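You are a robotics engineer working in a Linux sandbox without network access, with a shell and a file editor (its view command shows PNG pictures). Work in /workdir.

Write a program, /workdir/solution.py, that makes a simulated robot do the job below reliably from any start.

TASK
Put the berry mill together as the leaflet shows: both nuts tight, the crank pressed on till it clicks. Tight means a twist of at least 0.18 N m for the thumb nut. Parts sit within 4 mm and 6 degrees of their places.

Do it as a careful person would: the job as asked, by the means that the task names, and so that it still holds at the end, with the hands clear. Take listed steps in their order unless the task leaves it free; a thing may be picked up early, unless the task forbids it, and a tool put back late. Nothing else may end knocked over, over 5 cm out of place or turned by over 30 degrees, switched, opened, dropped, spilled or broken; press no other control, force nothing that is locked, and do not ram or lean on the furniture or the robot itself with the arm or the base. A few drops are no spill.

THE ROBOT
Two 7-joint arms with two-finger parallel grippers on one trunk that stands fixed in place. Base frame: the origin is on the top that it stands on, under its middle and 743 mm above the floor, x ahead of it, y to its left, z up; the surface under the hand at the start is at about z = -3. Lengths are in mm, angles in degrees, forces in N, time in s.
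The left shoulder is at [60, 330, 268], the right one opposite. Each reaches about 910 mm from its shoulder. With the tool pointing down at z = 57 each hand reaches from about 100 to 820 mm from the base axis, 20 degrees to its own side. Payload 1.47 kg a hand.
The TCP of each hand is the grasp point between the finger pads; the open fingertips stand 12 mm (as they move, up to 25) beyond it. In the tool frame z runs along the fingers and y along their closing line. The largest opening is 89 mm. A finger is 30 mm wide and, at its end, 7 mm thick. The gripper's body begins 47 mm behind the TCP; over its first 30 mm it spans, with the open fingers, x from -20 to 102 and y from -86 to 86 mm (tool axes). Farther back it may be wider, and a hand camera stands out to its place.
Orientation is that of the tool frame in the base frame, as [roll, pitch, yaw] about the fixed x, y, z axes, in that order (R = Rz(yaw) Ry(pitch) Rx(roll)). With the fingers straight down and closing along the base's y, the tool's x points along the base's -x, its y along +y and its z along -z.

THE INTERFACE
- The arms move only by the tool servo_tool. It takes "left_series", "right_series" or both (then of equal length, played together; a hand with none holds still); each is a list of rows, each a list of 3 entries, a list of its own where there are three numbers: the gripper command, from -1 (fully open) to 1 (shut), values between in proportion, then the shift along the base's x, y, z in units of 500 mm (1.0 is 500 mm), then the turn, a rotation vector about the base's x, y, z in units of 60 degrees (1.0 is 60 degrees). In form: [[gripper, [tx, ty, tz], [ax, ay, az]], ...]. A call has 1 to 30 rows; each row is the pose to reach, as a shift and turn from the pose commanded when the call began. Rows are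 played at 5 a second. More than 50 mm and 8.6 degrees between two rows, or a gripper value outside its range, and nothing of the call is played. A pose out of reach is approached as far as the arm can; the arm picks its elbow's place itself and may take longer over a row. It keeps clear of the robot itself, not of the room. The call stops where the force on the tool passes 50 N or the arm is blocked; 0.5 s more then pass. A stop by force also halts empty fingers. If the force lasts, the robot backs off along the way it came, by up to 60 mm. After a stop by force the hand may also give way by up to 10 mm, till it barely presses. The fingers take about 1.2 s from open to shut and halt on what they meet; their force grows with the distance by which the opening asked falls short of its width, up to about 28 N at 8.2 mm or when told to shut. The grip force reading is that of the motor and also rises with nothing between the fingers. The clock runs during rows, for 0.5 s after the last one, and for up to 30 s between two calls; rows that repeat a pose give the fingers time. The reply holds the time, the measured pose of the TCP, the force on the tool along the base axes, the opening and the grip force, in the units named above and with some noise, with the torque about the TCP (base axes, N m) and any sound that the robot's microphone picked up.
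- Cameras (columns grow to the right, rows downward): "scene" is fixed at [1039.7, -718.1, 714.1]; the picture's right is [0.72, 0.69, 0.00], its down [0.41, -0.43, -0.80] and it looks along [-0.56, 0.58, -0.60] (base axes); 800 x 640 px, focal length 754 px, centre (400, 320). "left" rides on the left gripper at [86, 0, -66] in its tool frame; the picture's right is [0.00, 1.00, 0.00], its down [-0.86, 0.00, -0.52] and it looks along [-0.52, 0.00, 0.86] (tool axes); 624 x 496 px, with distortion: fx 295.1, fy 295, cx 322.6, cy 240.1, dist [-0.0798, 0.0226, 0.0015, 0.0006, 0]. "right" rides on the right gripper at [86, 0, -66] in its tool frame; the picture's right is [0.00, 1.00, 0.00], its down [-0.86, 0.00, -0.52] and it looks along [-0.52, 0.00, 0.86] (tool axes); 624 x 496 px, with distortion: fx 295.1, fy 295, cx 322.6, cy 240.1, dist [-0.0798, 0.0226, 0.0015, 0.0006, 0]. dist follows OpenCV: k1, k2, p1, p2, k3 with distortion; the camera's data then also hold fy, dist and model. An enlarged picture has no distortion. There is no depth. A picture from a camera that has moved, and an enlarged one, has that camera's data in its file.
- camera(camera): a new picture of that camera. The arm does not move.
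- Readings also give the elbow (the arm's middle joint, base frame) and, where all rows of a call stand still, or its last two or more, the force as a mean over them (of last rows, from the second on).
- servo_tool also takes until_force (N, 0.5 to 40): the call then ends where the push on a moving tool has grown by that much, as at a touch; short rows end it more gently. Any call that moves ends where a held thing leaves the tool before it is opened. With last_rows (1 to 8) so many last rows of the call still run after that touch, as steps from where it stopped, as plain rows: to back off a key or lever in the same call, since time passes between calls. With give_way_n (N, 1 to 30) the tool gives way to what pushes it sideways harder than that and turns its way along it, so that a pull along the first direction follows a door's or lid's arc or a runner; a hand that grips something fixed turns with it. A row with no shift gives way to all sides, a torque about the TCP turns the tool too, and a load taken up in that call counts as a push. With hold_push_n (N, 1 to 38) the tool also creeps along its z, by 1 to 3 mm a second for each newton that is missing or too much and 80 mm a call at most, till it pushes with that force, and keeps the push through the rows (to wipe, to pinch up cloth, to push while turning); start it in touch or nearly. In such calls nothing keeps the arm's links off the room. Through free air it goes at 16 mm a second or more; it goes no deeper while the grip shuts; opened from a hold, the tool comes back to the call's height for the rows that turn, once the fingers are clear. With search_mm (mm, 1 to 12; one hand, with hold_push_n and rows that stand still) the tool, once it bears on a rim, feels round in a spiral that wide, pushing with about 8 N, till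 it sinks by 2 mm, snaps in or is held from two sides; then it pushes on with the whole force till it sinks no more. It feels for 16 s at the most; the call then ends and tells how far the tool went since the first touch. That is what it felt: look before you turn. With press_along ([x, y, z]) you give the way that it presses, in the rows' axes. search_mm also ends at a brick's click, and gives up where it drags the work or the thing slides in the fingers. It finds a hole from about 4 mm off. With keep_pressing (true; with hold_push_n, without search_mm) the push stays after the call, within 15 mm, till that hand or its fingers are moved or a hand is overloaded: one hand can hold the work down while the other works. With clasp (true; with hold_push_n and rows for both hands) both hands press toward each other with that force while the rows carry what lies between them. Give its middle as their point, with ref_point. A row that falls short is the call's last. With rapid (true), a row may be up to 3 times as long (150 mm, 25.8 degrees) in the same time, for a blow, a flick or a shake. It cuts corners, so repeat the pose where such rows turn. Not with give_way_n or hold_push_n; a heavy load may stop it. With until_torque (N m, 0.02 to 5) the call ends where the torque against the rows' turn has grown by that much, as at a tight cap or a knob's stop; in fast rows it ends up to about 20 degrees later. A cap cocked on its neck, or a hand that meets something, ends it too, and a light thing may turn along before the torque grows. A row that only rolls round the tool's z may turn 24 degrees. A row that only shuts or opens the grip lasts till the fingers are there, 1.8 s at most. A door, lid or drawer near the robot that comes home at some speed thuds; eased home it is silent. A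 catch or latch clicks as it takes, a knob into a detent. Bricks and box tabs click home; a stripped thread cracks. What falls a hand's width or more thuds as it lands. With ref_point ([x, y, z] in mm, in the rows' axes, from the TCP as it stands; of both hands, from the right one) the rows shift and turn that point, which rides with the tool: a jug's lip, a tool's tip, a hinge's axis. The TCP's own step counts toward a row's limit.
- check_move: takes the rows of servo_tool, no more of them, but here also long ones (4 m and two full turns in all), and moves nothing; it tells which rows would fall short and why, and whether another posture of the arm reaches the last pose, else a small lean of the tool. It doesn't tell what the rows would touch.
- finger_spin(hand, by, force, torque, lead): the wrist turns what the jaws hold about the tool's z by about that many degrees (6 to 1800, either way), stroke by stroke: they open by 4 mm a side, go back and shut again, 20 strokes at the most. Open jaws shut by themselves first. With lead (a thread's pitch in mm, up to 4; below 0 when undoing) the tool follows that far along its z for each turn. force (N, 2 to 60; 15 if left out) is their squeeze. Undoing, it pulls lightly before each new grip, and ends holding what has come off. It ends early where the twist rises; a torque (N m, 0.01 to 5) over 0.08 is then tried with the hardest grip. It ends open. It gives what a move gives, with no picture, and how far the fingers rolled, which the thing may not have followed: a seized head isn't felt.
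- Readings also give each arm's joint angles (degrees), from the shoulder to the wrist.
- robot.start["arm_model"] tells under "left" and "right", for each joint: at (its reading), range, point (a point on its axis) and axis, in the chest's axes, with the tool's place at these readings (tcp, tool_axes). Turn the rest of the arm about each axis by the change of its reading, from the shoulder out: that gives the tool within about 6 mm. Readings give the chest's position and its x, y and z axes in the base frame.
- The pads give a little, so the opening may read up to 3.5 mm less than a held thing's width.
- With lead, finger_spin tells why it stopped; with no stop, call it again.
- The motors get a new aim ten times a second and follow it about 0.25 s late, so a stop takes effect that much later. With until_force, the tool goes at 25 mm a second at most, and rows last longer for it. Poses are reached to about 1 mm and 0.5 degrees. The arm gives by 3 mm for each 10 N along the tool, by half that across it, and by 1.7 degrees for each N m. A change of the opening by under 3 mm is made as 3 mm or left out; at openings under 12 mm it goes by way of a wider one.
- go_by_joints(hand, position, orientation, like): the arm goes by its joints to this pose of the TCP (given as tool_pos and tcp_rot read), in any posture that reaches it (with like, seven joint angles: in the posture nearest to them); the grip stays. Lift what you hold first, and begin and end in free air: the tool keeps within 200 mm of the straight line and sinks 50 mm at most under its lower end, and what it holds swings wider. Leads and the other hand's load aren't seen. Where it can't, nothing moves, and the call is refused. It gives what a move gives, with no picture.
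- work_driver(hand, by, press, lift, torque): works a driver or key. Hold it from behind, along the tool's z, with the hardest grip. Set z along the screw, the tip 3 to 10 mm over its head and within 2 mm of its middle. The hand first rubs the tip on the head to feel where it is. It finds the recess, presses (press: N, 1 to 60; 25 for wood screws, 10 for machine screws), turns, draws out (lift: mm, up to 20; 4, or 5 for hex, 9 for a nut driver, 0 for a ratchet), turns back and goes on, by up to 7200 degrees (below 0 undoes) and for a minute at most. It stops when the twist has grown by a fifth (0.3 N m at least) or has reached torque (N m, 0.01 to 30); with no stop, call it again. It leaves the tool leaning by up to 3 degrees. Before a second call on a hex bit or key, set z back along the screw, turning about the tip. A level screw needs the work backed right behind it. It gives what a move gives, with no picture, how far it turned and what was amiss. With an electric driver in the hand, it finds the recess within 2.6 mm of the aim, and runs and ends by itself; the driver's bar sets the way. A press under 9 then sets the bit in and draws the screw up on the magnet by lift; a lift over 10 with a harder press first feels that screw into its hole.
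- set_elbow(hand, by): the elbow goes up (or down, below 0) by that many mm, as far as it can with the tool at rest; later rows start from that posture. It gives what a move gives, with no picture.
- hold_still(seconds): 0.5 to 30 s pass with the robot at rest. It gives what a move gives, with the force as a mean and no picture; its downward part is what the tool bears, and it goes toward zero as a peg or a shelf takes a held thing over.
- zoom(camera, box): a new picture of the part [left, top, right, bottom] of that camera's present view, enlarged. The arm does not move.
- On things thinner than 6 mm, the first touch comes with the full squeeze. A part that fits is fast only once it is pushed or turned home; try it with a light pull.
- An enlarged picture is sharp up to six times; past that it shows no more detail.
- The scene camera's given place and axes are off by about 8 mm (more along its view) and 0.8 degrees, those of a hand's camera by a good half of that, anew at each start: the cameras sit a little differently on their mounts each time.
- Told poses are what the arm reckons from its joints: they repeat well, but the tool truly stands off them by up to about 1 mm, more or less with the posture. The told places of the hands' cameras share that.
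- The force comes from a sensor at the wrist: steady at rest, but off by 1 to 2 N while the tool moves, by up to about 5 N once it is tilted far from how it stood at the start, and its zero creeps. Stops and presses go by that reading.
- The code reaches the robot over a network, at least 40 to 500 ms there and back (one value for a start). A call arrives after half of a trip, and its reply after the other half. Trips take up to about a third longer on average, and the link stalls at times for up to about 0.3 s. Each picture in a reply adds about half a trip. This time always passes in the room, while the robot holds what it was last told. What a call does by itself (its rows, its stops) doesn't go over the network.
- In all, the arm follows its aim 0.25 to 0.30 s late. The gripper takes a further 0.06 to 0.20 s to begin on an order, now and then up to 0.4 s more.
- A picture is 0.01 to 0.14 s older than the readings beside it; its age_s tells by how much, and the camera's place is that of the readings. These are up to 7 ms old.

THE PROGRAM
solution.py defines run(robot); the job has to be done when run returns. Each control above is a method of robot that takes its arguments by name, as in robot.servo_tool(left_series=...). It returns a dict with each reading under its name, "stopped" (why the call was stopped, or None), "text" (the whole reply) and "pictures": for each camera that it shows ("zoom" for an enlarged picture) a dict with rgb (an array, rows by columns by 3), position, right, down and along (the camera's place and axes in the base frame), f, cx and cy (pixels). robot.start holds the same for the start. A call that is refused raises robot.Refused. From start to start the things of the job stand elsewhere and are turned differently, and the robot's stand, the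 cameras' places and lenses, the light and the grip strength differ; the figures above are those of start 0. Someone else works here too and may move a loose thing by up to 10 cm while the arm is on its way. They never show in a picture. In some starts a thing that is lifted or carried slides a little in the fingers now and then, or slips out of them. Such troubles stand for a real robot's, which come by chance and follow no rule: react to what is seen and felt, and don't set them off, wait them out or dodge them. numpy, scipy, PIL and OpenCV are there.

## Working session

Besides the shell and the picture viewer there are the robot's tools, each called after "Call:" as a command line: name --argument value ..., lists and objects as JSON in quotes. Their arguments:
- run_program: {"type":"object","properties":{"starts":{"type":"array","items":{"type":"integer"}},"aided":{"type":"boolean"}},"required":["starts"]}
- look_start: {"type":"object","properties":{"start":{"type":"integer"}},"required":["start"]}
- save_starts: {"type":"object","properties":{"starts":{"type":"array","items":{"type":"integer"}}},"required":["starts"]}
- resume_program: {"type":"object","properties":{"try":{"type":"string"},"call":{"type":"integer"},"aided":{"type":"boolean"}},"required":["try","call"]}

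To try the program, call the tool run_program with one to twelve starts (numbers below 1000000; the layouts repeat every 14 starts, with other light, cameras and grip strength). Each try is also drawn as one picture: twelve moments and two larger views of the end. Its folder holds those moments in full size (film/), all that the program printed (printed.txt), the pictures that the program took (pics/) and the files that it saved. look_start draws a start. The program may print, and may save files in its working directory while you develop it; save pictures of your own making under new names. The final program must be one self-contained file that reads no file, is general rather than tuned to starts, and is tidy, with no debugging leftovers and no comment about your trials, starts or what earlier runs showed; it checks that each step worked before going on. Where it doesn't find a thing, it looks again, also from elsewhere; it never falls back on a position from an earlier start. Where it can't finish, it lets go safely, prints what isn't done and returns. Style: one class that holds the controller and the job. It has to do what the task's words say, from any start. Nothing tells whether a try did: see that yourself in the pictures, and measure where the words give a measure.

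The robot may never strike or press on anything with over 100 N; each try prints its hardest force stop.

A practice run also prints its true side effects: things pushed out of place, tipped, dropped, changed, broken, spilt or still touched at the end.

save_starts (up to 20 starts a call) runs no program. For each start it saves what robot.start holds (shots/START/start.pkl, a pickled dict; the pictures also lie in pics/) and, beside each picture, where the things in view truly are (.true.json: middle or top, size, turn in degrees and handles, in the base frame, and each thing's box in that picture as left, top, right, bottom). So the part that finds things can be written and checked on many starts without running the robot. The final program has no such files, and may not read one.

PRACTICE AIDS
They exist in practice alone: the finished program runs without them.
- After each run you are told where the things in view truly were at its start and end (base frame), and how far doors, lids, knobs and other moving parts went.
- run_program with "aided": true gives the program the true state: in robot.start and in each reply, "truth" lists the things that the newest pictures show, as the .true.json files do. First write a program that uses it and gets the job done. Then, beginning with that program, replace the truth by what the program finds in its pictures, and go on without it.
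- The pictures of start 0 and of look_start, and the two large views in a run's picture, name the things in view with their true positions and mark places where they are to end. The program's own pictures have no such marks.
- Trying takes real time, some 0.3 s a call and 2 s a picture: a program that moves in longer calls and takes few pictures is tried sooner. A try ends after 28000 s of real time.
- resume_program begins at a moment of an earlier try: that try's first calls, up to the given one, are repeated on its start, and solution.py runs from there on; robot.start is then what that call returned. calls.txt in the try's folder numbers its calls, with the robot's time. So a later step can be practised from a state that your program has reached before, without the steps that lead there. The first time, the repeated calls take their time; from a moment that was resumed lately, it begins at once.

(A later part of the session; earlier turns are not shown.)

```bash
cd /workdir && cat src/e_see.py
```

```text
# ------------------------------------------------------------------ seeing

# The stuffs' colours against the table's, as log(R/G), log(B/G), log(brightness): middles, then spreads.
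COLOURS = np.array([
    (0.00, 0.00, -0.05, 0.03, 0.035, 0.45), (0.82, -0.03, -0.80, 0.19, 0.25, 0.55),
    (0.34, -0.21, 0.00, 0.07, 0.11, 0.40), (0.31, -0.58, -0.15, 0.09, 0.25, 0.50),
    (0.09, 0.17, -0.85, 0.05, 0.08, 0.35), (0.125, 0.09, 0.35, 0.04, 0.08, 0.35),
    (-0.08, 0.46, -0.25, 0.09, 0.11, 0.45), (0.10, 0.13, 0.20, 0.05, 0.07, 0.60),
    (0.29, -0.05, -0.36, 0.055, 0.09, 0.30), (0.09, 0.17, -0.85, 0.05, 0.08, 0.45)], np.float32)


def make_view(camera, picture, mount, balls):
    """An undistorted picture with its camera's pose, and the depth at which the robot's balls cover it."""
    told = pose(picture["position"], np.array([picture["right"], picture["down"], picture["along"]]).T)
    rgb = picture["rgb"].astype(np.float32)
    level = np.log(cv2.GaussianBlur(rgb, (0, 0), 1.0) + 6)
    view = Record(camera=camera, told=told, place=told @ mount, f=picture["f"], table=None,
                  centre=np.array([picture["cx"], picture["cy"]]) - 0.5, size=np.array(rgb.shape[1::-1]),
                  tint=np.dstack([level[..., 0] - level[..., 1], level[..., 2] - level[..., 1], level.mean(2)]),
                  smooth=cv2.GaussianBlur(np.sqrt(rgb) * 16, (0, 0), 0.8),
                  robot=np.full(rgb.shape[:2], 1e6, np.float32))
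    centres = apply(inverse(view.place), balls[:, :3])
    for i in np.argsort(-centres[:, 2]):
        radius = balls[i, 3] + 0.015 * np.linalg.norm(centres[i])
        rim = centres[i] + circle(radius, sides=10) @ across(centres[i])[:2]
        if rim[:, 2].min() > 3:
            outline = np.clip(project(view, rim), -2e4, 2e4).astype(np.int32)
            cv2.fillConvexPoly(view.robot, outline, float(centres[i, 2] - balls[i, 3] / 2))
    return view


def across(direction):
    """Three unit rows: two across the direction and one along it."""
    along = unit(np.asarray(direction, float))
    first = unit(np.cross(along, X if abs(along[0]) < 0.8 else Y))
    return np.array([first, np.cross(along, first), along])


def project(view, local):
    return local[..., :2] / np.maximum(local[..., 2:], 1e-3) * view.f + view.centre


def rays_to(view, spots):
    return np.c_[(spots - view.centre) / view.f, np.ones(len(spots))]


def pick(image, spots):
    """The image's values at the spots, (..., 2)."""
    flat = spots.reshape(-1, 2).astype(np.float32)
    rows = np.resize(flat, (len(flat) // 1000 + 1, 1000, 2))
    values = cv2.remap(image, rows, None, cv2.INTER_LINEAR, borderMode=cv2.BORDER_REPLICATE)
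    return values.reshape(-1, *image.shape[2:])[:len(flat)].reshape(*spots.shape[:-1], *image.shape[2:])


def in_sight(view, local, border=2):
    """Which points, in the camera's frame, lie in the picture and are not behind the robot."""
    spots = project(view, local)
    within = ((spots > border) & (spots < view.size - 1 - border)).all(-1) & (local[..., 2] > 20)
    columns, rows = np.clip(np.round(spots), 0, view.size - 1).astype(int).T
    return within & (view.robot[rows, columns] > local[..., 2])


def table_tint(view, table):
    """The greenest of the common colours where the view meets the table top, or None."""
    local = apply(inverse(view.place), plan_grid((400, 0, table), 75, 8.0))
    tint = pick(view.tint, project(view, local))[in_sight(view, local)]
    if len(tint) < 300:
        return None
    counts, reds, blues = np.histogram2d(tint[:, 0], tint[:, 1], 80, ((-0.5, 0.3), (-0.7, 0.1)))
    counts = ndimage.gaussian_filter(counts, 1.5)
    peaks = np.argwhere((counts == ndimage.maximum_filter(counts, 7)) & (counts > 0.2 * counts.max()))
    red, blue = min(peaks, key=lambda peak: 2 * peak[0] + peak[1])
    return np.median(tint[np.hypot(tint[:, 0] - reds[red], tint[:, 1] - blues[blue]) < 0.05], axis=0)


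def likeness(view, spots):
    """For each spot and stuff, how well the colour suits it: 1 for the stuff that it suits best."""
    misfit = ((((pick(view.tint, spots) - view.table)[..., None, :] - COLOURS[:, :3]) / COLOURS[:, 3:]) ** 2).sum(-1)
    return np.exp((misfit.min(-1, keepdims=True) - misfit) / 5).astype(np.float32)


def plan_grid(middle, half, step):
    """A level square of (2 half + 1)^2 points, x in the outer order."""
    line = np.arange(-half, half + 1) * step
    return np.stack(np.meshgrid(line, line, [0.0], indexing="ij"), -1).reshape(-1, 3) + middle


def plan_view(view, grid, bodies):
    """The picture laid onto a grid: likenesses (n, n, stuffs) and where neither robot nor bodies show."""
    side, local = int(np.sqrt(len(grid))), apply(inverse(view.place), grid)
    seen, origin = in_sight(view, local), view.place[:3, 3]
    colours = np.zeros((len(grid), len(COLOURS)), np.float32)
    colours[seen] = likeness(view, project(view, local[seen]))
    covered = np.zeros(len(grid), bool)
    covered[seen] = cast(bodies, origin, grid[seen] - origin)[3] >= 0
    seen = seen.reshape(side, side) & ~ndimage.binary_dilation(covered.reshape(side, side))
    return colours.reshape(side, side, -1) * seen[..., None], seen.astype(np.float32)


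def table_outline(views, table):
    """The convex outline of the table top, as far as the views show it."""
    grid = plan_grid((350, 0, table), 110, 10.0)
    green = np.max([ndimage.binary_opening(plan_view(view, grid, ())[0][..., TABLE] > 0.9) for view in views], 0)
    patches = ndimage.label(ndimage.binary_opening(green, iterations=2))[0].ravel()
    sizes = np.bincount(patches, patches > 0)
    return cv2.convexHull(grid[sizes[patches] > 0.2 * sizes.max(), :2].astype(np.float32))


def inside(outline, spot):
    """How far the spot lies inside the outline; below 0 outside."""
    return cv2.pointPolygonTest(outline, (float(spot[0]), float(spot[1])), True)


def likely_spots(views, shape, bodies, middle, reach):
    """Places where the views show a patch of the shape's main stuff amid the table, the best first."""
    step = max(shape.radius / 8, reach / 150)
    grid = plan_grid(middle, int(reach / step), step)
    total, weight, size = 0.0, 0.5, shape.radius / step
    for view in views:
        colours, seen = plan_view(view, grid, bodies)
        near, wide = (ndimage.gaussian_filter(seen, share * size) for share in (0.35, 1.1))
        patch = ndimage.gaussian_filter(colours[..., shape.stuff[0]], 0.35 * size)
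        table = ndimage.gaussian_filter(colours[..., TABLE], 1.1 * size) / np.maximum(wide, 0.1)
        total, weight = total + patch * np.minimum(table * 2, 1), weight + near
    score = total / weight
    peaks = np.flatnonzero((score == ndimage.maximum_filter(score, int(size) + 2)) & (score > 0.06))
    return grid[peaks[np.argsort(-score.ravel()[peaks])]]


def match(views, shape, places, slack, bodies):
    """Slides the shape, in each of the places, up to `slack` over the table; the best score and place."""
    step, half = shape.radius / 13, 22
    middle, spare = np.mean([apply(place, shape.middle) for place in places], axis=0), int(slack / step) + 1
    inner, side = plan_grid(middle, half, step), 2 * half + 1
    laid = [(view, *plan_view(view, plan_grid(middle, half + spare, step), bodies)) for view in views]
    worth = [seen[half:-half, half:-half].mean() * unit(view.place[:3, 3] - middle)[2] for view, _, seen in laid]
    laid = [laid[i] for i in np.argsort(worth)[::-1][:3]]
    main, best = shape.stuff[0], (0.0, places[0])
    for place in places:
        suits, asked = 0.0, 0.0
        for view, colours, seen in laid:
            origin = view.place[:3, 3]
            _, _, stuff, owner = (array.reshape(side, side, -1)[..., 0]
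                                  for array in cast([(shape, place)], origin, inner - origin))
            body = owner >= 0
            ring = ndimage.binary_dilation(body, iterations=2) & ~body
            foreign = np.maximum(colours[..., main], 0.6 * (seen - colours[..., TABLE]))
            asked = asked + slide(foreign, ring) + 0.15 * body.sum() / len(laid)
            for each in np.unique(stuff[body]):
                patch = (stuff == each) * (body.sum() / (stuff == each).sum()) ** 0.25
                suits, asked = suits + slide(colours[..., each], patch), asked + slide(seen, patch)
        score = suits / (asked + 1e-6) * 1.15
        if score.max() > best[0]:
            offset = (np.array(np.unravel_index(score.argmax(), score.shape)) - spare) * step
            best = float(score.max()), moved(place, (*offset, 0))
    return best


def slide(image, template):
    return cv2.matchTemplate(np.ascontiguousarray(image), template.astype(np.float32), cv2.TM_CCORR)


def resting(shape, down, yaw, spot, table):
    """The shape lying on the table with its side `down` below and its middle over the spot."""
    rotation = Rotation.align_vectors([-Z], [down])[0].as_matrix()
    place = turn(Z, yaw) @ pose(rotation=rotation)
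    middle = apply(place, shape.middle)
    return moved(place, (spot[0] - middle[0], spot[1] - middle[1], table - apply(place, shape.corners)[:, 2].min()))


def search(views, kind, shape, down, level, spot, bodies):
    """The best score and place for such a thing near the spot, lying on its side `down` at the level."""
    period = 360 / len(kind.twins) if abs(down[2]) == 1 else 360
    places = [resting(shape, down, yaw, spot, level) for yaw in np.arange(0, period, 20)]
    score, place = match(views, shape, places, shape.radius * 0.7, bodies)
    if score < 0.25:
        return score, place
    return match(views, shape, [spun(shape, place, yaw) for yaw in range(-12, 13, 4)], shape.radius * 0.2, bodies)


def spun(shape, place, yaw):
    """The place turned about the upright through the shape's middle."""
    pivot = pose(apply(place, shape.middle))
    return pivot @ turn(Z, yaw) @ inverse(pivot) @ place


def find_leaflet(views, table, bodies):
    """The leaflet, from the notch that it cuts into the table and from its printed pictures: score and place."""
    step, half, spare = 10.0, 115, 30
    low = [plan_view(view, plan_grid((350, 0, table), half, step), bodies) for view in views]
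    green = np.max([colours[..., TABLE] for colours, _ in low], axis=0)
    ground = 2 * green - np.max([seen for _, seen in low], axis=0)
    prints = {}
    for height, view in itertools.product(PRINTED, views):
        local = apply(inverse(view.place), plan_grid((350, 0, table + height), half, step))
        red = ((pick(view.tint, project(view, local))[:, 0] - view.table[0]) * in_sight(view, local)).reshape(green.shape)
        ink, paper = ndimage.uniform_filter(1.0 * (red > 0.21), 3), 1.0 * (abs(red - 0.13) < 0.07)
        prints.setdefault(height, []).append((ink, ndimage.uniform_filter(paper, 2)))
    cells, best = plan_grid((0, 0, 0), spare, step), (-np.inf, None)
    for yaw in range(0, 360, 3):
        x, y, _ = apply(turn(Z, -yaw), cells).T.reshape(3, 2 * spare + 1, -1)

        def mean(inner, outer, near, far):
            area = (abs(x) >= inner) & (abs(x) < outer) & (y > near) & (y < far)
            return slide(ground, area / area.sum())

        def at(image, *offset):
            return np.roll(image, -np.round(apply(turn(Z, yaw), (*offset, 0))[:2] / step).astype(int), (0, 1))

        score = mean(0, 220, -136, -100) - mean(0, 200, -92, 0) + mean(222, 270, -110, -50) / 2
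        for height, columns in PRINTED.items():
            marks = np.max([ink * at(paper, 52, 0) * at(paper, -52, 0) for ink, paper in prints[height]], axis=0)
            marks = ndimage.maximum_filter(marks, 2)
            score += 0.6 * sum(at(marks, column, 141 * height / 265 - 96) for column in columns)[spare:-spare, spare:-spare]
        if score.max() > best[0]:
            offset = (np.array(np.unravel_index(score.argmax(), score.shape)) - (half - spare)) * step
            best = float(score.max()), shift(350 + offset[0], offset[1], table) @ turn(Z, yaw)
    return best


def wall_distance(views, leaflet):
    """How far behind the leaflet's middle the table ends."""
    grid = apply(leaflet, plan_grid((0, 0, 0), 140, 5.0))
    green = np.max([plan_view(view, grid, ())[0][..., TABLE] > 0.9 for view in views], axis=0).sum(0)[156:190]
    ended = np.flatnonzero(green <= 0.4 * green[0])
    return max(75.0 + 5 * ended[0], 100.0) if len(ended) else 100.0


def edge_points(view, shape, local, others, spacing=6.0):
    """Points of the shape (at `local` in the camera's frame) on edges that should show, and their pixel normals."""
    front = (shape.normals @ inverse(local)[:3, 3] > shape.levels)[shape.faces]
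    ends = shape.corners[shape.edges[(front[:, 0] != front[:, 1]) | (front[:, 0] & ~shape.smooth)]]
    spans = np.diff(project(view, apply(local, ends)), axis=1)[:, 0]
    counts = np.minimum(np.linalg.norm(spans, axis=1) / spacing + 0.7, 60).astype(int)
    share = np.concatenate([(np.arange(count) + 0.5) / max(count, 1) for count in counts])[:, None]
    ends, normals = np.repeat(ends, counts, 0), np.repeat(unit(spans)[:, ::-1] * (1, -1), counts, 0)
    points = ends[:, 0] * (1 - share) + ends[:, 1] * share
    shown = in_sight(view, apply(local, points), 6)
    points, normals = points[shown], normals[shown]
    spots = project(view, apply(local, points))
    bodies = [(shape, local)] + [(other_shape, inverse(view.place) @ place) for other_shape, place in others]
    rays = rays_to(view, np.vstack([spots, spots + 1.5 * normals, spots - 1.5 * normals]))
    depth, facing, stuff, _ = (np.split(array, 3) for array in cast(bodies, np.zeros(3), rays))
    step = (stuff[1] != stuff[2]) | ((facing[1] * facing[2]).sum(1) < 0.9) | (abs(depth[1] - depth[2]) > 6)
    shown = step & (depth[0] > apply(local, points)[:, 2] - 0.8)
    return points[shown], normals[shown]


def edge_offsets(view, spots, normals, reach):
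    """How far along each normal the most telling edge of the picture lies; nan where there is none."""
    steps = np.arange(-reach - 1, reach + 1.01, 0.5)
    lines = spots[:, None] + normals[:, None] * steps[:, None]
    profile = sum(pick(view.smooth, lines + normals[:, None, ::-1] * (side, -side)) for side in (-2, 0, 2)) / 3
    change = profile[:, 2:] - profile[:, :-2]
    slope = np.linalg.norm(change - 0.6 * change.mean(2, keepdims=True), axis=2)
    before, here, after, steps = slope[:, :-2], slope[:, 1:-1], slope[:, 2:], steps[2:-2]
    worth = np.where((here > before) & (here >= after), np.sqrt(here) * np.exp(-(steps / reach) ** 2), 0)
    best = np.arange(len(spots)), worth.argmax(1)
    bend = np.minimum(before[best] - 2 * here[best] + after[best], -1e-6)
    return np.where(worth[best] > 0.9, steps[best[1]] + 0.25 * (before[best] - after[best]) / bend, np.nan)


def fit_edges(views, shape, model, spreads, others=(), reaches=(9, 6, 4, 3, 2)):
    """Adjusts numbers, each expected within its spread, till the shape at model(numbers, view), a pose in the
    camera's frame, lies on the pictures' edges. Returns them and the share of its edges that were found."""
    spreads, numbers, support = np.asarray(spreads, float), np.zeros(len(spreads)), 0.0
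    for reach in reaches:
        pairs, asked = [], 0
        for view in views:
            local = model(numbers * spreads, view)
            points, normals = edge_points(view, shape, local, others)
            spots = project(view, apply(local, points))
            offsets = edge_offsets(view, spots, normals, reach) if len(points) else np.zeros(0)
            found, asked = np.isfinite(offsets), asked + len(points)
            pairs.append((view, points[found], normals[found], ((spots * normals).sum(1) + offsets)[found]))

        def misses(trial):
            return np.concatenate([(project(view, apply(model(trial * spreads, view), points)) * normals).sum(1) - at
                                   for view, points, normals, at in pairs])

        miss = misses(numbers)
        if len(miss) < 8:
            return numbers * spreads, 0.0
        rates = np.column_stack([(misses(numbers + 0.01 * axis) - miss) / 0.01 for axis in np.eye(len(numbers))])
        step = np.zeros(len(numbers))
        for _ in range(6):
            weights = min(1, 60 * len(views) / len(miss)) / (1 + ((miss + rates @ step) / (reach / 3)) ** 2)
            step = -np.linalg.solve((rates.T * weights) @ rates + np.eye(len(step)), (rates.T * weights) @ miss + numbers)
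        numbers, support = numbers + step, np.sum(abs(miss + rates @ step) < 1.5) / asked
    return numbers * spreads, support


def refine(views, shape, place, spreads, others=(), axes=np.eye(3), reaches=(9, 6, 4, 3, 2)):
    """The place put right by the edges, free within the spreads along and about the axes; also the support."""
    pivot = pose(apply(place, shape.middle), axes)

    def placed(numbers):
        return pivot @ nudge(numbers) @ inverse(pivot) @ place

    numbers, support = fit_edges(views, shape, lambda numbers, view: inverse(view.place) @ placed(numbers),
                                 spreads, others, reaches)
    return placed(numbers), support


def agreement(view, shape, place, others=()):
    """How well the view's colours suit the shape at the place, and the share of the shape that it shows."""
    origin = view.place[:3, 3]
    middle = apply(place, shape.middle)
    rays = plan_grid((0, 0, 0), 20, shape.radius / 18) @ across(middle - origin) + middle - origin
    depth, _, stuff, owner = cast([(shape, place)], origin, rays)
    rays, depth, stuff = rays[owner == 0], depth[owner == 0], stuff[owner == 0]
    local = (rays * depth[:, None]) @ view.place[:3, :3]
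    shown = in_sight(view, local) & (cast(others, origin, rays)[0] > depth)
    if not shown.any():
        return 0.0, 0.0
    return likeness(view, project(view, local[shown]))[np.arange(shown.sum()), stuff[shown]].mean(), shown.mean()
```

```bash
cd /workdir && cat src/g_motion.py src/f_look.py
```

```text
# -------------------------------------------------------------------- job

CAMERAS = (*HANDS, "scene")
SWIVELS = (0, 35, -35, 70, -70)
ARM_MARGIN = 12.0
JOINT_WEIGHTS = np.array([1.0, 1.0, 0.7, 0.7, 0.4, 0.4, 0.2])


class MillBuilder:
    """Controls the two arms and puts the mill together. A step that fails raises RuntimeError."""

    def __init__(self, robot):
        self.robot, self.now = robot, dict(robot.start)
        self.opening = {hand: self.width(hand) for hand in HANDS}
        self.aim = {hand: self.tool(hand) for hand in HANDS}
        self.load = {hand: None for hand in HANDS}
        self.rest = {}
        self.things, self.room = [], []
        self.table, self.scale = 0.0, 1.0
        self.frame = self.outline = None
        self.views, self.unseen = [], []
        self.mounts = {camera: np.eye(4) for camera in CAMERAS}
        self.tints = {camera: [] for camera in CAMERAS}
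        self.random = np.random.default_rng(0)

    # ---------------------------------------------------------- readings

    def call(self, control, **arguments):
        reply = getattr(self.robot, control)(**arguments)
        self.now.update(reply)
        return reply

    def tool(self, hand):
        rotation = Rotation.from_euler("xyz", self.now[hand + "_tcp_rot"], degrees=True)
        return pose(self.now[hand + "_tool_pos"], rotation.as_matrix())

    def joints(self, hand):
        return np.array(self.now[hand + "_joint angles"])

    def width(self, hand):
        return self.now[hand + "_grip_width"]

    def force(self, hand):
        return np.array(self.now[hand + "_force"])

    def unloaded(self, hand):
        """Where the tool would stand if nothing pushed it."""
        tool = self.tool(hand)
        return tool @ pose(-(self.force(hand) @ tool[:3, :3]) * (0.15, 0.15, 0.3))

    # -------------------------------------------------- what is in the way

    def bodies(self, *without):
        """The room and the things that stand in it."""
        left_out = [id(thing) for thing in (*without, *self.load.values())]
        return self.room + self.unseen + [(thing.shape, thing.place) for thing in self.things if id(thing) not in left_out]

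    def gear(self, hand):
        """The gripper and what it holds, as balls in the tool frame."""
        balls, load = hand_balls(self.width(hand)), self.load[hand]
        if load:
            points = apply(load.hold, skin(load.shape))
            balls = np.vstack([balls, np.c_[points, np.full(len(points), 2.0)]])
        return balls

    def figure(self, hand, joints=None, loaded=True):
        """An arm with its column and gripper, as balls in the base frame."""
        frames = link_frames(hand, self.joints(hand) if joints is None else joints)
        gear = self.gear(hand) if loaded else hand_balls(self.width(hand))
        tool = self.tool(hand)[None] if joints is None else tool_of(*frames)
        return np.vstack([column(hand), np.c_[arm_centres(hand, *frames)[0], ARM_BALLS[:, 3]],
                          np.c_[carried(tool, gear)[0], gear[:, 3]]])

    def arm_gaps(self, hand, joints, bodies, partner, gear=None):
        """For each posture, how much room the arm has to spare; with `gear`, the gripper too."""
        frames = link_frames(hand, joints)
        arm, radii = arm_centres(hand, *frames), ARM_BALLS[:, 3]
        balls = hand_balls(WIDEST) if gear is None else gear
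        ends, own, fore = carried(tool_of(*frames), balls), column(hand), ARM_LINKS >= 3
        gaps = [body_gaps(arm[:, ARM_LINKS > 0], radii[ARM_LINKS > 0], bodies) - ARM_MARGIN,
                ball_gaps(arm, radii, partner[:, :3], partner[:, 3]) - ARM_MARGIN,
                ball_gaps(ends, balls[:, 3], partner[:, :3], partner[:, 3]) - ARM_MARGIN,
                ball_gaps(ends, balls[:, 3], own[:, :3], own[:, 3]),
                ball_gaps(arm[:, fore], radii[fore], own[:, :3], own[:, 3]) - ARM_MARGIN,
                ball_gaps(ends, balls[:, 3], arm[:, ARM_LINKS < 4], radii[ARM_LINKS < 4]) - ARM_MARGIN,
                ball_gaps(arm[:, ARM_LINKS > 3], radii[ARM_LINKS > 3],
                          arm[:, ARM_LINKS < 2], radii[ARM_LINKS < 2]) - ARM_MARGIN]
        if gear is not None:
            gaps.append(body_gaps(ends, balls[:, 3], bodies))
        return np.min(gaps, axis=0)

    def postures(self, hand, chains, bodies, partner=None):
        """For chains of tool poses (n, steps, 4, 4): costs (inf where none fits) and the postures along them."""
        partner = self.figure(other(hand), self.rest.get(other(hand))) if partner is None else partner
        tools = np.repeat(chains, len(SWIVELS), axis=0)
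        found, costs = np.zeros((*tools.shape[:2], 7)), np.zeros(len(tools))
        alive = np.arange(len(tools))
        joints = seed_postures(hand, chains[:, 0], SWIVELS) if len(tools) else None
        for step in range(tools.shape[1]):
            if len(alive):
                joints, solved = solve_joints(hand, tools[alive, step], joints, wrap_wrist=step == 0)
                alive, joints = alive[solved], joints[solved]
            if len(alive):
                gaps = self.arm_gaps(hand, joints, bodies, partner)
                costs[alive] = np.maximum(costs[alive], awkwardness(joints) + 2 * np.clip(1 - gaps / 28, 0, 1))
                found[alive, step] = joints
                alive, joints = alive[gaps > 0], joints[gaps > 0]
        costs = np.where(np.isin(np.arange(len(tools)), alive), costs, np.inf).reshape(-1, len(SWIVELS))
        best = np.arange(len(chains)) * len(SWIVELS) + costs.argmin(1)
        return costs.min(1), found[best]

    # ------------------------------------------------------------ moving

    def rows(self, hand, poses, speed):
        """Servo rows that lead the tool through the poses at about `speed` mm a second."""
        start = last = self.aim[hand]
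        command, rows = float(np.clip(1 - 2 * self.opening[hand] / WIDEST, -1, 1)), []
        for goal in poses:
            distance, angle = apart(last, goal)
            count = int(max(distance, angle * 6) / (speed / 5)) + 1
            for share in np.arange(1, count + 1) / count:
                step = gap(start, blend(last, goal, share))
                rows.append([command, (step[:3] / 500).tolist(), (step[3:] / 60).tolist()])
            last = goal
        return rows

    def glide(self, hand, *poses, speed=120.0, wait=1, **options):
        """Moves the tool along straight lines; returns why it was stopped, if it was."""
        rows = self.rows(hand, poses, speed)
        while len(rows) + wait > 30:
            speed *= 1.2
            rows = self.rows(hand, poses, speed)
        stopped = self.call("servo_tool", **{hand + "_series": rows + rows[-1:] * wait}, **options)["stopped"]
        self.aim[hand] = self.unloaded(hand) if stopped or "hold_push_n" in options else poses[-1]
        return stopped

    def set_grip(self, hand, opening):
        self.opening[hand] = float(np.clip(opening, 0, WIDEST))
        self.glide(hand, self.aim[hand], wait=3 + int(abs(self.width(hand) - opening) / 14))

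    def route(self, hand, goal):
        """Postures by which the arm gets to the goal posture through free air, or None."""
        start, bodies, gear = self.joints(hand), self.bodies(), self.gear(hand)
        partner = self.figure(other(hand))
        ends = np.array([start, goal])
        need = np.minimum(self.arm_gaps(hand, ends, bodies, partner, gear) - 2, 22)
        upright = forward(hand, ends)[:, 2, 2].max() + (0.2 if self.load[hand] else 1.0)

        def free(joints):
            aside = np.linalg.norm((joints[:, None] - ends) * JOINT_WEIGHTS, axis=2)
            wanted = np.minimum((need + 1.5 * aside).min(1), np.maximum(need.min(), 0) + 22).clip(None, 22)
            return ((self.arm_gaps(hand, joints, bodies, partner, gear) >= np.minimum(wanted, eager))
                    & (forward(hand, joints)[:, 2, 2] <= upright))

        def passable(a, b):
            return free(np.linspace(a, b, int(np.abs((a - b) * JOINT_WEIGHTS).sum() / 3) + 3)[1:-1]).all()

        for count, spread, eager in ((0, 0, 22), (120, 14, 22), (240, 30, 12), (400, 55, 4)):
            between = start + self.random.uniform(-0.1, 1.1, (count, 1)).clip(0, 1) * (goal - start)
            between += self.random.normal(0, spread, (count, 7)) * (1, 0.7, 0.7, 0.7, 0.4, 0.5, 1)
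            between -= self.random.uniform(0, 30, (count, 1)) * (0, 1, 0, 0, 0, -1, 0)
            between = between.clip(LOWEST, HIGHEST)
            nodes = np.vstack([ends, between[free(between)]]) if count else ends
            lengths = np.linalg.norm((nodes[:, None] - nodes) * JOINT_WEIGHTS, axis=2) + 6
            checked = set()
            for _ in range(70):
                before = csgraph.dijkstra(lengths, indices=0, return_predecessors=True)[1]
                path = [1]
                while path[-1] > 0:
                    path.append(before[path[-1]])
                if path[-1] < 0:
                    break
                for a, b in zip(path, path[1:]):
                    if (a, b) not in checked and not passable(nodes[a], nodes[b]):
                        lengths[a, b] = lengths[b, a] = np.inf
                        break
                    checked.add((a, b))
                else:
                    return nodes[path[::-1]]
        return None

    def swing(self, hand, goal):
        """One joint move. Where the robot will not make it, the tool is led along the same way."""
        tool = forward(hand, goal)[0]
        angles = Rotation.from_matrix(tool[:3, :3]).as_euler("xyz", degrees=True)
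        try:
            stopped = self.call("go_by_joints", hand=hand, position=tool[:3, 3].tolist(),
                                orientation=angles.tolist(), like=goal.tolist())["stopped"]
            self.aim[hand] = self.tool(hand)
        except self.robot.Refused:
            stopped = self.glide(hand, *forward(hand, np.linspace(self.joints(hand), goal, 7)[1:]), speed=180)
        if stopped:
            raise RuntimeError(f"the {hand} arm was stopped on its way")

    def travel(self, hand, goal):
        """Brings the arm to a posture through free air."""
        for _ in range(3):
            path = self.route(hand, goal)
            if path is None:
                raise RuntimeError(f"the {hand} arm finds no free way")
            for posture in (end for start, stop in zip(path, path[1:]) for end in legs(hand, start, stop)):
                self.swing(hand, posture)
                if np.abs(self.joints(hand) - posture).max() > 12:
                    break
            else:
                return
        if apart(self.tool(hand), forward(hand, goal)[0])[0] > 10:
            raise RuntimeError(f"the {hand} arm does not get there")

    def choose_rest(self, hand):
        """A folded posture in which the arm leaves the table to the other one."""
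        folds = np.array([(heading, lift, 0, elbow, 0, 180 - elbow - lift, 0) for heading in range(-100, 61, 10)
                          for lift, elbow in ((-50, 150), (-50, 125), (-30, 110), (-10, 100))], float)
        gaps = self.arm_gaps(hand, folds, self.bodies(), column(other(hand)), hand_balls(WIDEST))
        self.rest[hand] = folds[np.argmax(np.minimum(gaps, 25) - np.abs(folds[:, 0] + 70) / 30 + folds[:, 3] / 20)]

    def make_way_for(self, hand):
        """Parks the other arm."""
        idle = other(hand)
        if np.abs(self.joints(idle) - self.rest[idle]).max() > 8:
            self.travel(idle, self.rest[idle])


    # ----------------------------------------------------------- looking

    def look(self, camera, target=None, radius=0.0):
        """An undistorted picture; with a target, enlarged to show that far around it."""
        lens = self.robot.start["pictures"][camera]
        size = np.array(lens["rgb"].shape[1::-1])
        low, high = np.zeros(2), size
        if target is not None:
            local = apply(inverse(self.tool(camera) @ CAMERA_MOUNT @ self.mounts[camera]), target)
            slope = local[:2] / max(local[2], 1)
            spot = slope * (1 - 0.06 * min(slope @ slope, 2)) * lens["f"] + (lens["cx"], lens["cy"])
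            half = size * np.clip(lens["f"] * radius / max(local[2], 1) / size[1], 0.1, 0.5)
            low = np.clip(spot - half, 0, size - 2 * half)
            high = low + 2 * half
        picture = self.call("zoom", camera=camera, box=[int(edge) for edge in (*low, *high)])["pictures"]["zoom"]
        robot = np.vstack([self.figure(hand, loaded=False) for hand in HANDS])
        view = make_view(camera, picture, self.mounts[camera], robot)
        if target is None:
            tint = table_tint(view, self.table)
            self.tints[camera] += [] if tint is None else [tint]
        view.table = self.table_colour(camera)
        return view

    def table_colour(self, camera):
        return np.median(self.tints[camera] or sum(self.tints.values(), []), axis=0)

    def viewpoints(self, hand, target, distance, headings, dips):
        """Free poses from which the hand's camera sees the target, the easiest first."""
        options = [Record(chain=looking_at(target, distance, heading, dip)[None], opening=self.width(hand),
                          heading=heading, cost=abs(dip - dips[0]) / 30) for heading in headings for dip in dips]
        options = self.free_ways(hand, options, self.bodies(), 25)
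        return sorted(options, key=lambda option: option.cost + self.effort(hand, option.joints[0]))

    def effort(self, hand, joints):
        return np.linalg.norm((joints - self.joints(hand)) * JOINT_WEIGHTS) / 150

    def go_to_see(self, hand, target, distance, headings=range(0, 360, 30), dips=(70, 55, 40)):
        """Brings the hand's camera to bear on the target; tells whether that could be done."""
        for option in self.viewpoints(hand, target, distance, headings, dips)[:2]:
            self.make_way_for(hand)
            if self.route(hand, option.joints[0]) is not None:
                self.travel(hand, option.joints[0])
                return True
        return False

    def find_room(self):
        """Finds the leaflet, and the wall that it stands against, before the arms travel."""
        self.room = fixtures(self.table)
        self.views = [self.look(camera) for camera in CAMERAS[::-1]]
        for hand, angle in (*itertools.product(HANDS, (50, -100)), (None, 0)):
            score, place = find_leaflet(self.views, self.table, self.room[1:])
            self.leaf_score = score
            if score > 4.2:
                break
            if hand is None:
                raise RuntimeError("the leaflet is not to be seen")
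            self.glide(hand, self.aim[hand] @ turn(Z, angle))
            self.views += [self.look(hand), self.look("scene")]
        self.leaflet = Record(place=place, scale=1.0)
        self.measure_room()

    def measure_room(self):
        """Fits the leaflet to the views and sets up the fixed things from it and the table's height."""
        shape = build(LEAFLET.solids[:1], self.leaflet.scale)
        start = moved(self.leaflet.place, (0, 0, self.table - self.leaflet.place[2, 3])) @ shift(y=-96)

        def placed(numbers):
            return start @ shift(*numbers[:2]) @ turn(Z, numbers[2]) @ shift(y=96 * (1 + numbers[3]))

        def model(numbers, view):
            local = inverse(view.place) @ placed(numbers)
            return pose(local[:3, 3] / (1 + numbers[3]), local[:3, :3])

        numbers, _ = fit_edges(self.views, shape, model, (10, 10, 3, 0.04), reaches=(12, 9, 6, 4, 3))
        self.leaflet = Record(place=placed(numbers), scale=self.leaflet.scale * (1 + numbers[3]))
        wall = box((-3000, 3000), (wall_distance(self.views, self.leaflet.place), 500), (-800, 2000), WHITE)
        self.room = fixtures(self.table) + [(shape, self.leaflet.place) for shape in (
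            build(LEAFLET.solids, self.leaflet.scale), build([wall]))]
        for hand in HANDS:
            self.choose_rest(hand)

    def sweep(self, hand, spots):
        """Adds overviews of the table around the spots, given for the right hand."""
        for x, y in spots:
            if self.go_to_see(hand, (x, y * SIDE[hand], self.table), 480):
                self.views.append(self.look(hand))

    def study_frame(self, hand):
        """Close views of the frame from several sides, each with the frame's pose in the camera's frame."""
        frame, studies = self.frame, []
        middle, heading = apply(frame.place, frame.shape.middle), bearing(frame.place[:3, 0])
        for side, dip in ((35, 65), (125, 50), (215, 70), (305, 55)):
            if self.go_to_see(hand, middle, 300, heading + side + np.array([0, 20, -20]), (dip, 60, 45)):
                self.views.append(self.look(hand))
                studies.append(self.look(hand, middle, 150))
        return studies

    def calibrate(self, studies, table_spread):
        """Finds the cameras' true mounts, the mill's scale and the table's height from views of the frame."""
        frame, start = self.frame, self.frame.place
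        corners, seen = frame.shape.corners[::5], []
        for view in studies:
            turns = [spun(frame.shape, start, yaw) for yaw in (-6, -3, 0, 3, 6)]
            place = match([view], frame.shape, turns, 40, ())[1]
            place, support = refine([view], frame.shape, place, (10, 10, 20, 1.5, 1.5, 3), reaches=(16, 12, 8, 6, 4, 3, 2))
            if support > 0.4:
                seen.append((view, project(view, apply(inverse(view.place) @ place, corners))))
        if not all(sum(view.camera == hand for view, _ in seen) >= 2 for hand in HANDS):
            raise RuntimeError("the frame was not seen well enough")
        spreads = np.r_[30, 30, table_spread, 5, 0.04, np.tile((5, 5, 7, 0.6, 0.6, 0.6), 2), 9, 9, 14, 1, 1, 1]

        def mount(numbers, camera):
            return nudge(numbers[5:].reshape(3, 6)[CAMERAS.index(camera)])

        def placed(numbers):
            return shift(*start[:2, 3], self.table) @ shift(*numbers[:3]) @ turn(Z, bearing(start[:3, 0]) + numbers[3])

        def model(numbers, view):
            local = inverse(view.told @ mount(numbers, view.camera)) @ placed(numbers)
            return pose(local[:3, 3] / (1 + numbers[4]), local[:3, :3])

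        def misses(numbers):
            return np.concatenate([(project(view, apply(model(numbers, view), corners)) - spots).ravel() / 2
                                   for view, spots in seen] + [numbers / spreads / 2])

        numbers = optimize.least_squares(misses, np.zeros(len(spreads)), loss="soft_l1", x_scale=spreads).x
        self.mounts = {camera: mount(numbers, camera) for camera in CAMERAS}
        frame.place = placed(numbers)
        self.table, self.scale = frame.place[2, 3], self.scale * (1 + numbers[4])
        for thing in self.things:
            thing.shape = build(thing.kind.solids, self.scale)
        for view in self.views + studies:
            view.place, view.table = view.told @ self.mounts[view.camera], self.table_colour(view.camera)
```

```bash
cd /workdir && cat src/h_handle.py src/x_dev.py src/x10.py src/x_exp.py; cat t9.py t10.py show.py vl.py pr.py
```

```text
    # ----------------------------------------------- taking and putting

    def sized(self, p):
        """A pose given in the parts' nominal sizes, at this mill's scale."""
        return pose(p[:3, 3] * self.scale, p[:3, :3])

    def hold_of(self, grip):
        """The tool's pose in the part's frame for a grip."""
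        back = fingertip(grip.width * self.scale) * grip.rotation[:, 2]
        return pose(grip.tips * self.scale - back, grip.rotation)

    def spread(self, grip, play):
        return min(grip.width * self.scale + play, WIDEST)

    def free_ways(self, hand, options, bodies, least=0.5):
        """Fills in cost and postures of options (each with chain, gear and cost); returns those that work."""
        clear = []
        for option in options:
            balls = hand_balls(option.opening)
            gaps = body_gaps(carried(option.chain, balls), balls[:, 3] + 0.1 * (balls[:, 3] - 3.5), bodies, least + 8)
            if gaps.min() > least:
                option.cost += (least + 8 - gaps.min()) / 16
                clear.append(option)
        if not clear:
            return []
        costs, postures = self.postures(hand, np.array([option.chain for option in clear]), bodies)
        for option, cost, joints in zip(clear, costs, postures):
            option.cost, option.joints, option.hand = option.cost + cost, joints, hand
        return sorted((option for option in clear if np.isfinite(option.cost)), key=lambda option: option.cost)

    def ways_to_take(self, hand, thing, place, grips):
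        options = []
        for grip, twin, play in itertools.product(grips, thing.kind.twins, (26,)):
            at = place @ turn(Z, twin) @ self.hold_of(grip)
            chain = np.array([at @ shift(z=-85), at @ shift(z=-40), at, moved(at, 70 * Z)])
            options.append(Record(grip=grip, twin=twin, opening=self.spread(grip, play), chain=chain, cost=grip.cost))
        return self.free_ways(hand, options, self.bodies(thing) + [(thing.shape, place)])

    def ways_to_put(self, hand, thing, frame, seats, grips):
        options = []
        for grip, seat, twin in itertools.product(grips, seats, thing.kind.twins):
            held = turn(Z, twin) @ self.hold_of(grip)
            chain = [frame @ self.sized(shift(*offset) @ seat) @ held for offset in thing.kind.way]
            chain = np.array(chain + [chain[-1] @ shift(z=-60)])
            options.append(Record(grip=grip, seat=seat, twin=twin, opening=self.spread(grip, 4), chain=chain, cost=0))
        return self.free_ways(hand, options, self.bodies(thing))

    def plan(self, thing, seats):
        """The cheapest pair of a way to take the thing and a way to put it in a seat, or None."""
        pairs = []
        for hand in HANDS:
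            takes = self.ways_to_take(hand, thing, thing.place, thing.kind.grips)
            grips = list({id(take.grip): take.grip for take in takes}.values())
            puts = self.ways_to_put(hand, thing, self.frame.place, seats, grips)
            pairs += [(take, put) for take in takes for put in puts if take.grip is put.grip]
        return min(pairs, key=lambda pair: pair[0].cost + pair[1].cost, default=None)


import pickle,time,builtins,os
_f=open('dev.txt' if os.path.exists('printed.txt') or 'runs' in os.getcwd() else '/dev/stdout','a')
def print(*a): builtins.print(*a,file=_f,flush=True)
NAMES={'mill frame':FRAME,'juice pan':PAN,'long-shafted roller':LONG_ROLLER,'short-shafted roller':SHORT_ROLLER,'bearing cap':CAP,'thumb nut':NUT,'wooden hopper':HOPPER,'crank':CRANK,'roller cradle':CRADLE,'leaflet':LEAFLET}
def true_place(t,s,z0):
    k=NAMES[t['name']];c=np.array(t['centre'],float)
    sh=build(k.solids,s if k is not LEAFLET else t['size'][0]/420)
    R=turn(Z,t['yaw'])
    if k in(LONG_ROLLER,SHORT_ROLLER): R=turn(Z,t['yaw']+90)
    if k is CRANK: R=turn(Z,t['yaw']-90)@turn(X,90)
    return sh,moved(R,c-R[:3,:3]@sh.middle)
class Dev(MillBuilder):
    quiet=False
    def __init__(s,robot):
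        cv2.setNumThreads(1)
        if 'left_tool_pos' not in robot.start: robot.start.update(robot.hold_still(seconds=.5))
        MillBuilder.__init__(s,robot)
    def call(s,control,**k):
        t=time.time()
        try: r=MillBuilder.call(s,control,**k)
        except s.robot.Refused as e: print('REFUSED',control,e,np.round(k.get('position',0)),np.round(k.get('like',0)));raise
        h=k.get('hand') or ('left' if 'left_series' in k else 'right' if 'right_series' in k else getattr(s,'lasth','right'));s.lasth=h
        if 'left_tool_pos' in r and not s.quiet:
            print(control[:5],{a:(np.round(b).astype(int).tolist() if isinstance(b,list) else b) for a,b in k.items() if 'series' not in a and a not in('position','orientation','like','hand')},'STOP' if r['stopped'] else '',h[0],r[h+'_tool_pos'],r[h+'_tcp_rot'],'F',r[h+'_force'],'M',r[h+'_moment'],'w',r[h+'_grip_width'],r[h+'_grasp_force'],'q',np.round(r[h+'_joint angles']).astype(int).tolist(),[l for l in r['text'].split('\n') if not l.startswith(('left','right','time','chest'))])
        return r
    def look(s,camera,*a):
        v=MillBuilder.look(s,camera,*a);s.raw=getattr(s,'raw',[]);v.no=len(s.raw)
        s.raw.append(dict(camera=camera,picture=s.now['pictures']['zoom'],balls=np.vstack([s.figure(h,loaded=False) for h in HANDS]),truth=s.now.get('truth'),full=not a,tool={h:s.tool(h) for h in HANDS}));return v
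    def truth(s,T):
        f=[t for t in T if t['name']=='mill frame'][0];s.scale=f['size'][0]/200;s.table=f['foot_top_z'][0]
        s.things=[]
        for t in T:
            sh,p=true_place(t,s.scale,s.table);s.things.append(Record(kind=NAMES[t['name']],shape=sh,place=p,seat=None,hold=None))
        s.frame=s.of(FRAME)[0];s.room=fixtures(s.table)
        for l in s.of(LEAFLET): s.room.append((build([box((-3000,3000),(100,400),(-800,2000),WHITE)]),l.place))
        for h in HANDS: s.choose_rest(h)
    def of(s,k): return [t for t in s.things if t.kind is k]
    def shot(s,h,tag,box=None):
        r=s.robot.zoom(camera=h,box=box) if box else s.robot.camera(camera=h)
        c=dict(list(r['pictures'].values())[0]);c['tag']=tag;c['hand']=h;c['tool']=s.tool(h) if h in HANDS else None;c['truth']=r.get('truth');c['width']=s.width(h) if h in HANDS else 0
        s.log=getattr(s,'log',[])+[c];pickle.dump(s.log,open('log.pkl','wb'));return c
    def zoomat(s,h,tag,P,rad):
        c=s.tool(h)@CAMERA_MOUNT if h in HANDS else None
        if h in HANDS: d=apply(inverse(c),P);f,cx,cy,W,H=285,322.6,240.1,624,496
        else:
            c=s.robot.start['pictures']['scene'];d=np.array([c['right'],c['down'],c['along']])@(P-np.array(c['position']));f,cx,cy,W,H=c['f'],400,320,800,640
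        u,v=d[:2]/d[2]*f+[cx,cy];r=f*rad/d[2]
        return s.shot(h,tag,[int(max(0,u-r*1.25)),int(max(0,v-r)),int(min(W,u+r*1.25)),int(min(H,v+r))])
    def tour(s,h,tag,P,rad,views):
        for az,el,d in views:
            T=looking_at(P,d,az,el);o=s.free_ways(h,[Record(chain=np.array([T]),opening=s.width(h),cost=0)],s.bodies())
            if not o: print('skip',tag,az,el);continue
            try: s.travel(h,o[0].joints[0])
            except RuntimeError as e: print(e);continue
            s.call('hold_still',seconds=.5);s.zoomat(h,tag,P,rad)
    def alltruth(s):
        T={}
        for c in('scene','left','right'):
            for t in s.robot.camera(camera=c)['truth']: T[t['name'],tuple(t['centre'])]=t
        return list(T.values())
def run(robot):
    m=Dev(robot);m.quiet=True;t0=time.time()
    m.find_room();print('leaf',m.leaf_score,time.time()-t0)
    m.unseen=[(build([box((-1500,1500),(-1500,1500),(0,150),TABLE)]),np.eye(4))]
    st=[]
    for h in ('right','left'):
        m.sweep(h,[(150,-170),(450,-330),(720,-150)]);print('swept',len(m.views),time.time()-t0)
        if h=='right':
            m.measure_room();sh=build(FRAME.solids,.96);m.scale=.96;B=m.room[1:]
            R=[search(m.views,FRAME,sh,-Z,m.table,p,B) for p in likely_spots(m.views,sh,B,(400,0,70),800)[:3]]
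            sc,p=max(R,key=lambda r:r[0]);m.frame=Record(kind=FRAME,shape=sh,place=p);m.things=[m.frame];print('frame',[r[0] for r in R])
        st+=m.study_frame(h);print('studied',len(st),time.time()-t0)
    m.travel('left',m.rest['left']);m.views.append(m.look('scene'));st.append(m.views[-1])
    pickle.dump(dict(raw=m.raw,studies=[v.no for v in st],views=[v.no for v in m.views],frame=m.frame.place,leaflet=m.leaflet,tints=m.tints),open('views.pkl','wb'))
    m.calibrate(st,10);print(m.table,m.scale,m.frame.place[:3,3],bearing(m.frame.place[:3,0]),[gap(np.eye(4),v).round(1) for v in m.mounts.values()],time.time()-t0)
def take(m,t,a):
    h=a.hand;m.make_way_for(h);m.set_grip(h,a.opening);m.travel(h,a.joints[0])
    m.shot(h,'pre '+t.kind.name)
    m.glide(h,a.chain[2]@shift(z=-20));m.glide(h,a.chain[2],until_force=8)
    m.set_grip(h,0)
    t.hold=inverse(a.chain[2])@t.place@turn(Z,a.twin);m.load[h]=t
    m.glide(h,moved(m.aim[h],[0,0,80]),speed=80)
    m.call('hold_still',seconds=1);c=m.shot(h,'held '+t.kind.name);print(m.now[h+'_mean force'],'exp',apply(m.tool(h)@t.hold,t.shape.middle).round(1),[x for x in c['truth'] if NAMES[x['name']] is t.kind])
def release(m,h,t,w,place):
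    m.set_grip(h,w);m.load[h]=None;t.place=place
    m.glide(h,m.aim[h]@shift(z=-70),speed=80)
    c=m.shot(h,'put '+t.kind.name);print('goal',apply(place,t.shape.middle).round(1),[x for x in c['truth'] if NAMES[x['name']] in (t.kind,FRAME)])
def reframe(m,h):
    f=[t for t in m.shot(h,'frame')['truth'] if t['name']=='mill frame'][0];print(f)
    m.frame.place=true_place(f,m.scale,m.table)[1]

def resume(robot):
    m=Dev(robot);m.quiet=True;m.call('hold_still',seconds=.5);m.quiet=False
    m.aim={h:m.tool(h) for h in HANDS};m.opening={h:m.width(h) for h in HANDS};m.truth(m.alltruth());return m
exec(open('solution.py').read())
from show import things
import sys
for s in map(int,sys.argv[1:]):
    st=pickle.load(open(f'shots/{s}/start.pkl','rb'));m=Dev(Record(start=st));m.truth(things(s))
    tl=m.of(LEAFLET)
    def look(cam):
        c=dict(st['pictures'][cam])
        if cam!='scene': c['rgb']=cv2.undistort(c['rgb'],np.array([[c['f'],0,c['cx']],[0,c['fy'],c['cy']],[0,0,1]]),np.array(c['dist']))
        v=make_view(cam,c,np.eye(4),np.vstack([m.figure(h) for h in HANDS]));v.table=table_tint(v,0);return v
    m.look=look;m.things=[];m.table=0;m.find_room();o=f'{s} sc {m.leaf_score:.1f} wall {m.room[-1][0].lows[0,1]:.0f} {m.leaflet.scale:.2f}'
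    for l in tl: g=gap(l.place,m.leaflet.place);o+=f' {l.shape.highs.max(0)[0]/210:.2f} {(g[:3]@l.place[:3,:3])[:2].round()} {g[5]:.1f}'
    m.unseen=[(build([box((-1500,1500),(-1500,1500),(0,150),TABLE)]),np.eye(4))];m.unseen=[]
    for h in HANDS:
        if min(m.arm_gaps(h,np.array([m.joints(h),m.rest[h]]),m.bodies(),m.figure(other(h)),m.gear(h)))>20: continue
        r=m.route(h,m.rest[h]);o+=f' |{h[0]} {m.rest[h][:2]} {None if r is None else len(r)} g '+str(m.arm_gaps(h,np.array([m.joints(h),m.rest[h]]),m.bodies(),m.figure(other(h)),m.gear(h)).round())
    print(o)
exec(open('t8.py').read().split("if __name__")[0].replace(",14 if cam=='scene' else 4",""))
from mont import mont
ims=[]
for s in map(int,sys.argv[1:]):
    m,V=startviews(s);grid=plan_grid((350,0,0),190,5.);B=fixtures(0)[1:];out=np.zeros((381,381,3));best=np.zeros((381,381))
    for v in V:
        c,seen=plan_view(v,grid,B);rgb=pick(v.rgb,project(v,apply(inverse(v.place),grid))).reshape(381,381,3)
        w=seen*(.1+c[...,0]);out[w>best]=(rgb*(1+.5*(c[...,:1]>.9)*np.array([-1,1,-1])))[w>best];best=np.maximum(best,w)
    im=out.clip(0,255).astype(np.uint8)[...,::-1].copy();px=lambda P:np.int32((P[:,1::-1]-[0,350])/5+190)
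    sc,L=find_leaflet(V,0,B);R=np.array([[-210,-96,0],[210,-96,0],[210,96,0],[-210,96,0]])
    cv2.polylines(im,[px(apply(L,R))],False,(0,0,255))
    for l in m.of(LEAFLET): cv2.polylines(im,[px(apply(l.place,R*l.shape.highs.max(0)[0]/210))],True,(255,0,0))
    for h in HANDS:
        for b in m.figure(h)[:50]: cv2.circle(im,tuple(px(b[None])[0].tolist()),int(b[3]/5),(0,255,255))
    cv2.putText(im,f'{s} {sc:.1f}',(4,20),0,.6,(255,255,255),2);ims.append(im)
mont(ims,'v/a.png',4,381)
import json,sys,pickle
def things(s):
    d={}
    for c in ['scene','left','right']:
        for t in json.load(open(f'shots/{s}/pics/000_{c}.true.json'))['things']:
            d.setdefault((t['name'],tuple(t['centre'])),t)
    return list(d.values())
if __name__=='__main__':
  for s in sys.argv[1:]:
    st=pickle.load(open(f'shots/{s}/start.pkl','rb'))
    print('---',s,st['left_tool_pos'],st['right_tool_pos'],st['pictures']['scene']['position'],st['pictures']['left']['f'],st['pictures']['scene']['f'])
    print('; '.join(f"{t['name'][:6]} {[int(x) for x in t['centre']]} {int(t['size'][0])} {int(t['yaw'])} {t['tilt']}" for t in things(s)))
import pickle,sys,cv2,numpy as np
from mont import mont
L=pickle.load(open(sys.argv[1]+'/log.pkl','rb'));tags=sys.argv[4:]
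ims=[]
for i,c in enumerate(L):
    if any(c['tag'].startswith(t) or t==str(i) for t in tags):
        im=np.sqrt(c['rgb'][...,::-1]*255.).astype(np.uint8) if 0 else c['rgb'][...,::-1].copy()
        cv2.putText(im,f"{i} {c['tag']}",(4,22),0,.8,(0,255,255),2);ims.append(im)
mont(ims,'v/a.png',int(sys.argv[2]),int(sys.argv[3]))
import re,sys
for l in open(sys.argv[1]+'/dev.txt').read().split('\n')[int(sys.argv[2]):]:
    if l.startswith('[{') or l.startswith('goal') or ' exp ' in l:
        print(l[:54] if l[1]!='{' else '',re.findall(r"'name': '(\w+)[^']*', 'centre': (\[[^]]*\]).*?'yaw': ([-\d.]+), 'tilt': (\d+)",l))
    elif len(sys.argv)>3 or not l.startswith(('go_by','servo {}  ','hold_')) or not l.endswith('[]'): print(re.sub(r"; the commanded pose[^']*","",l)[:400])
```

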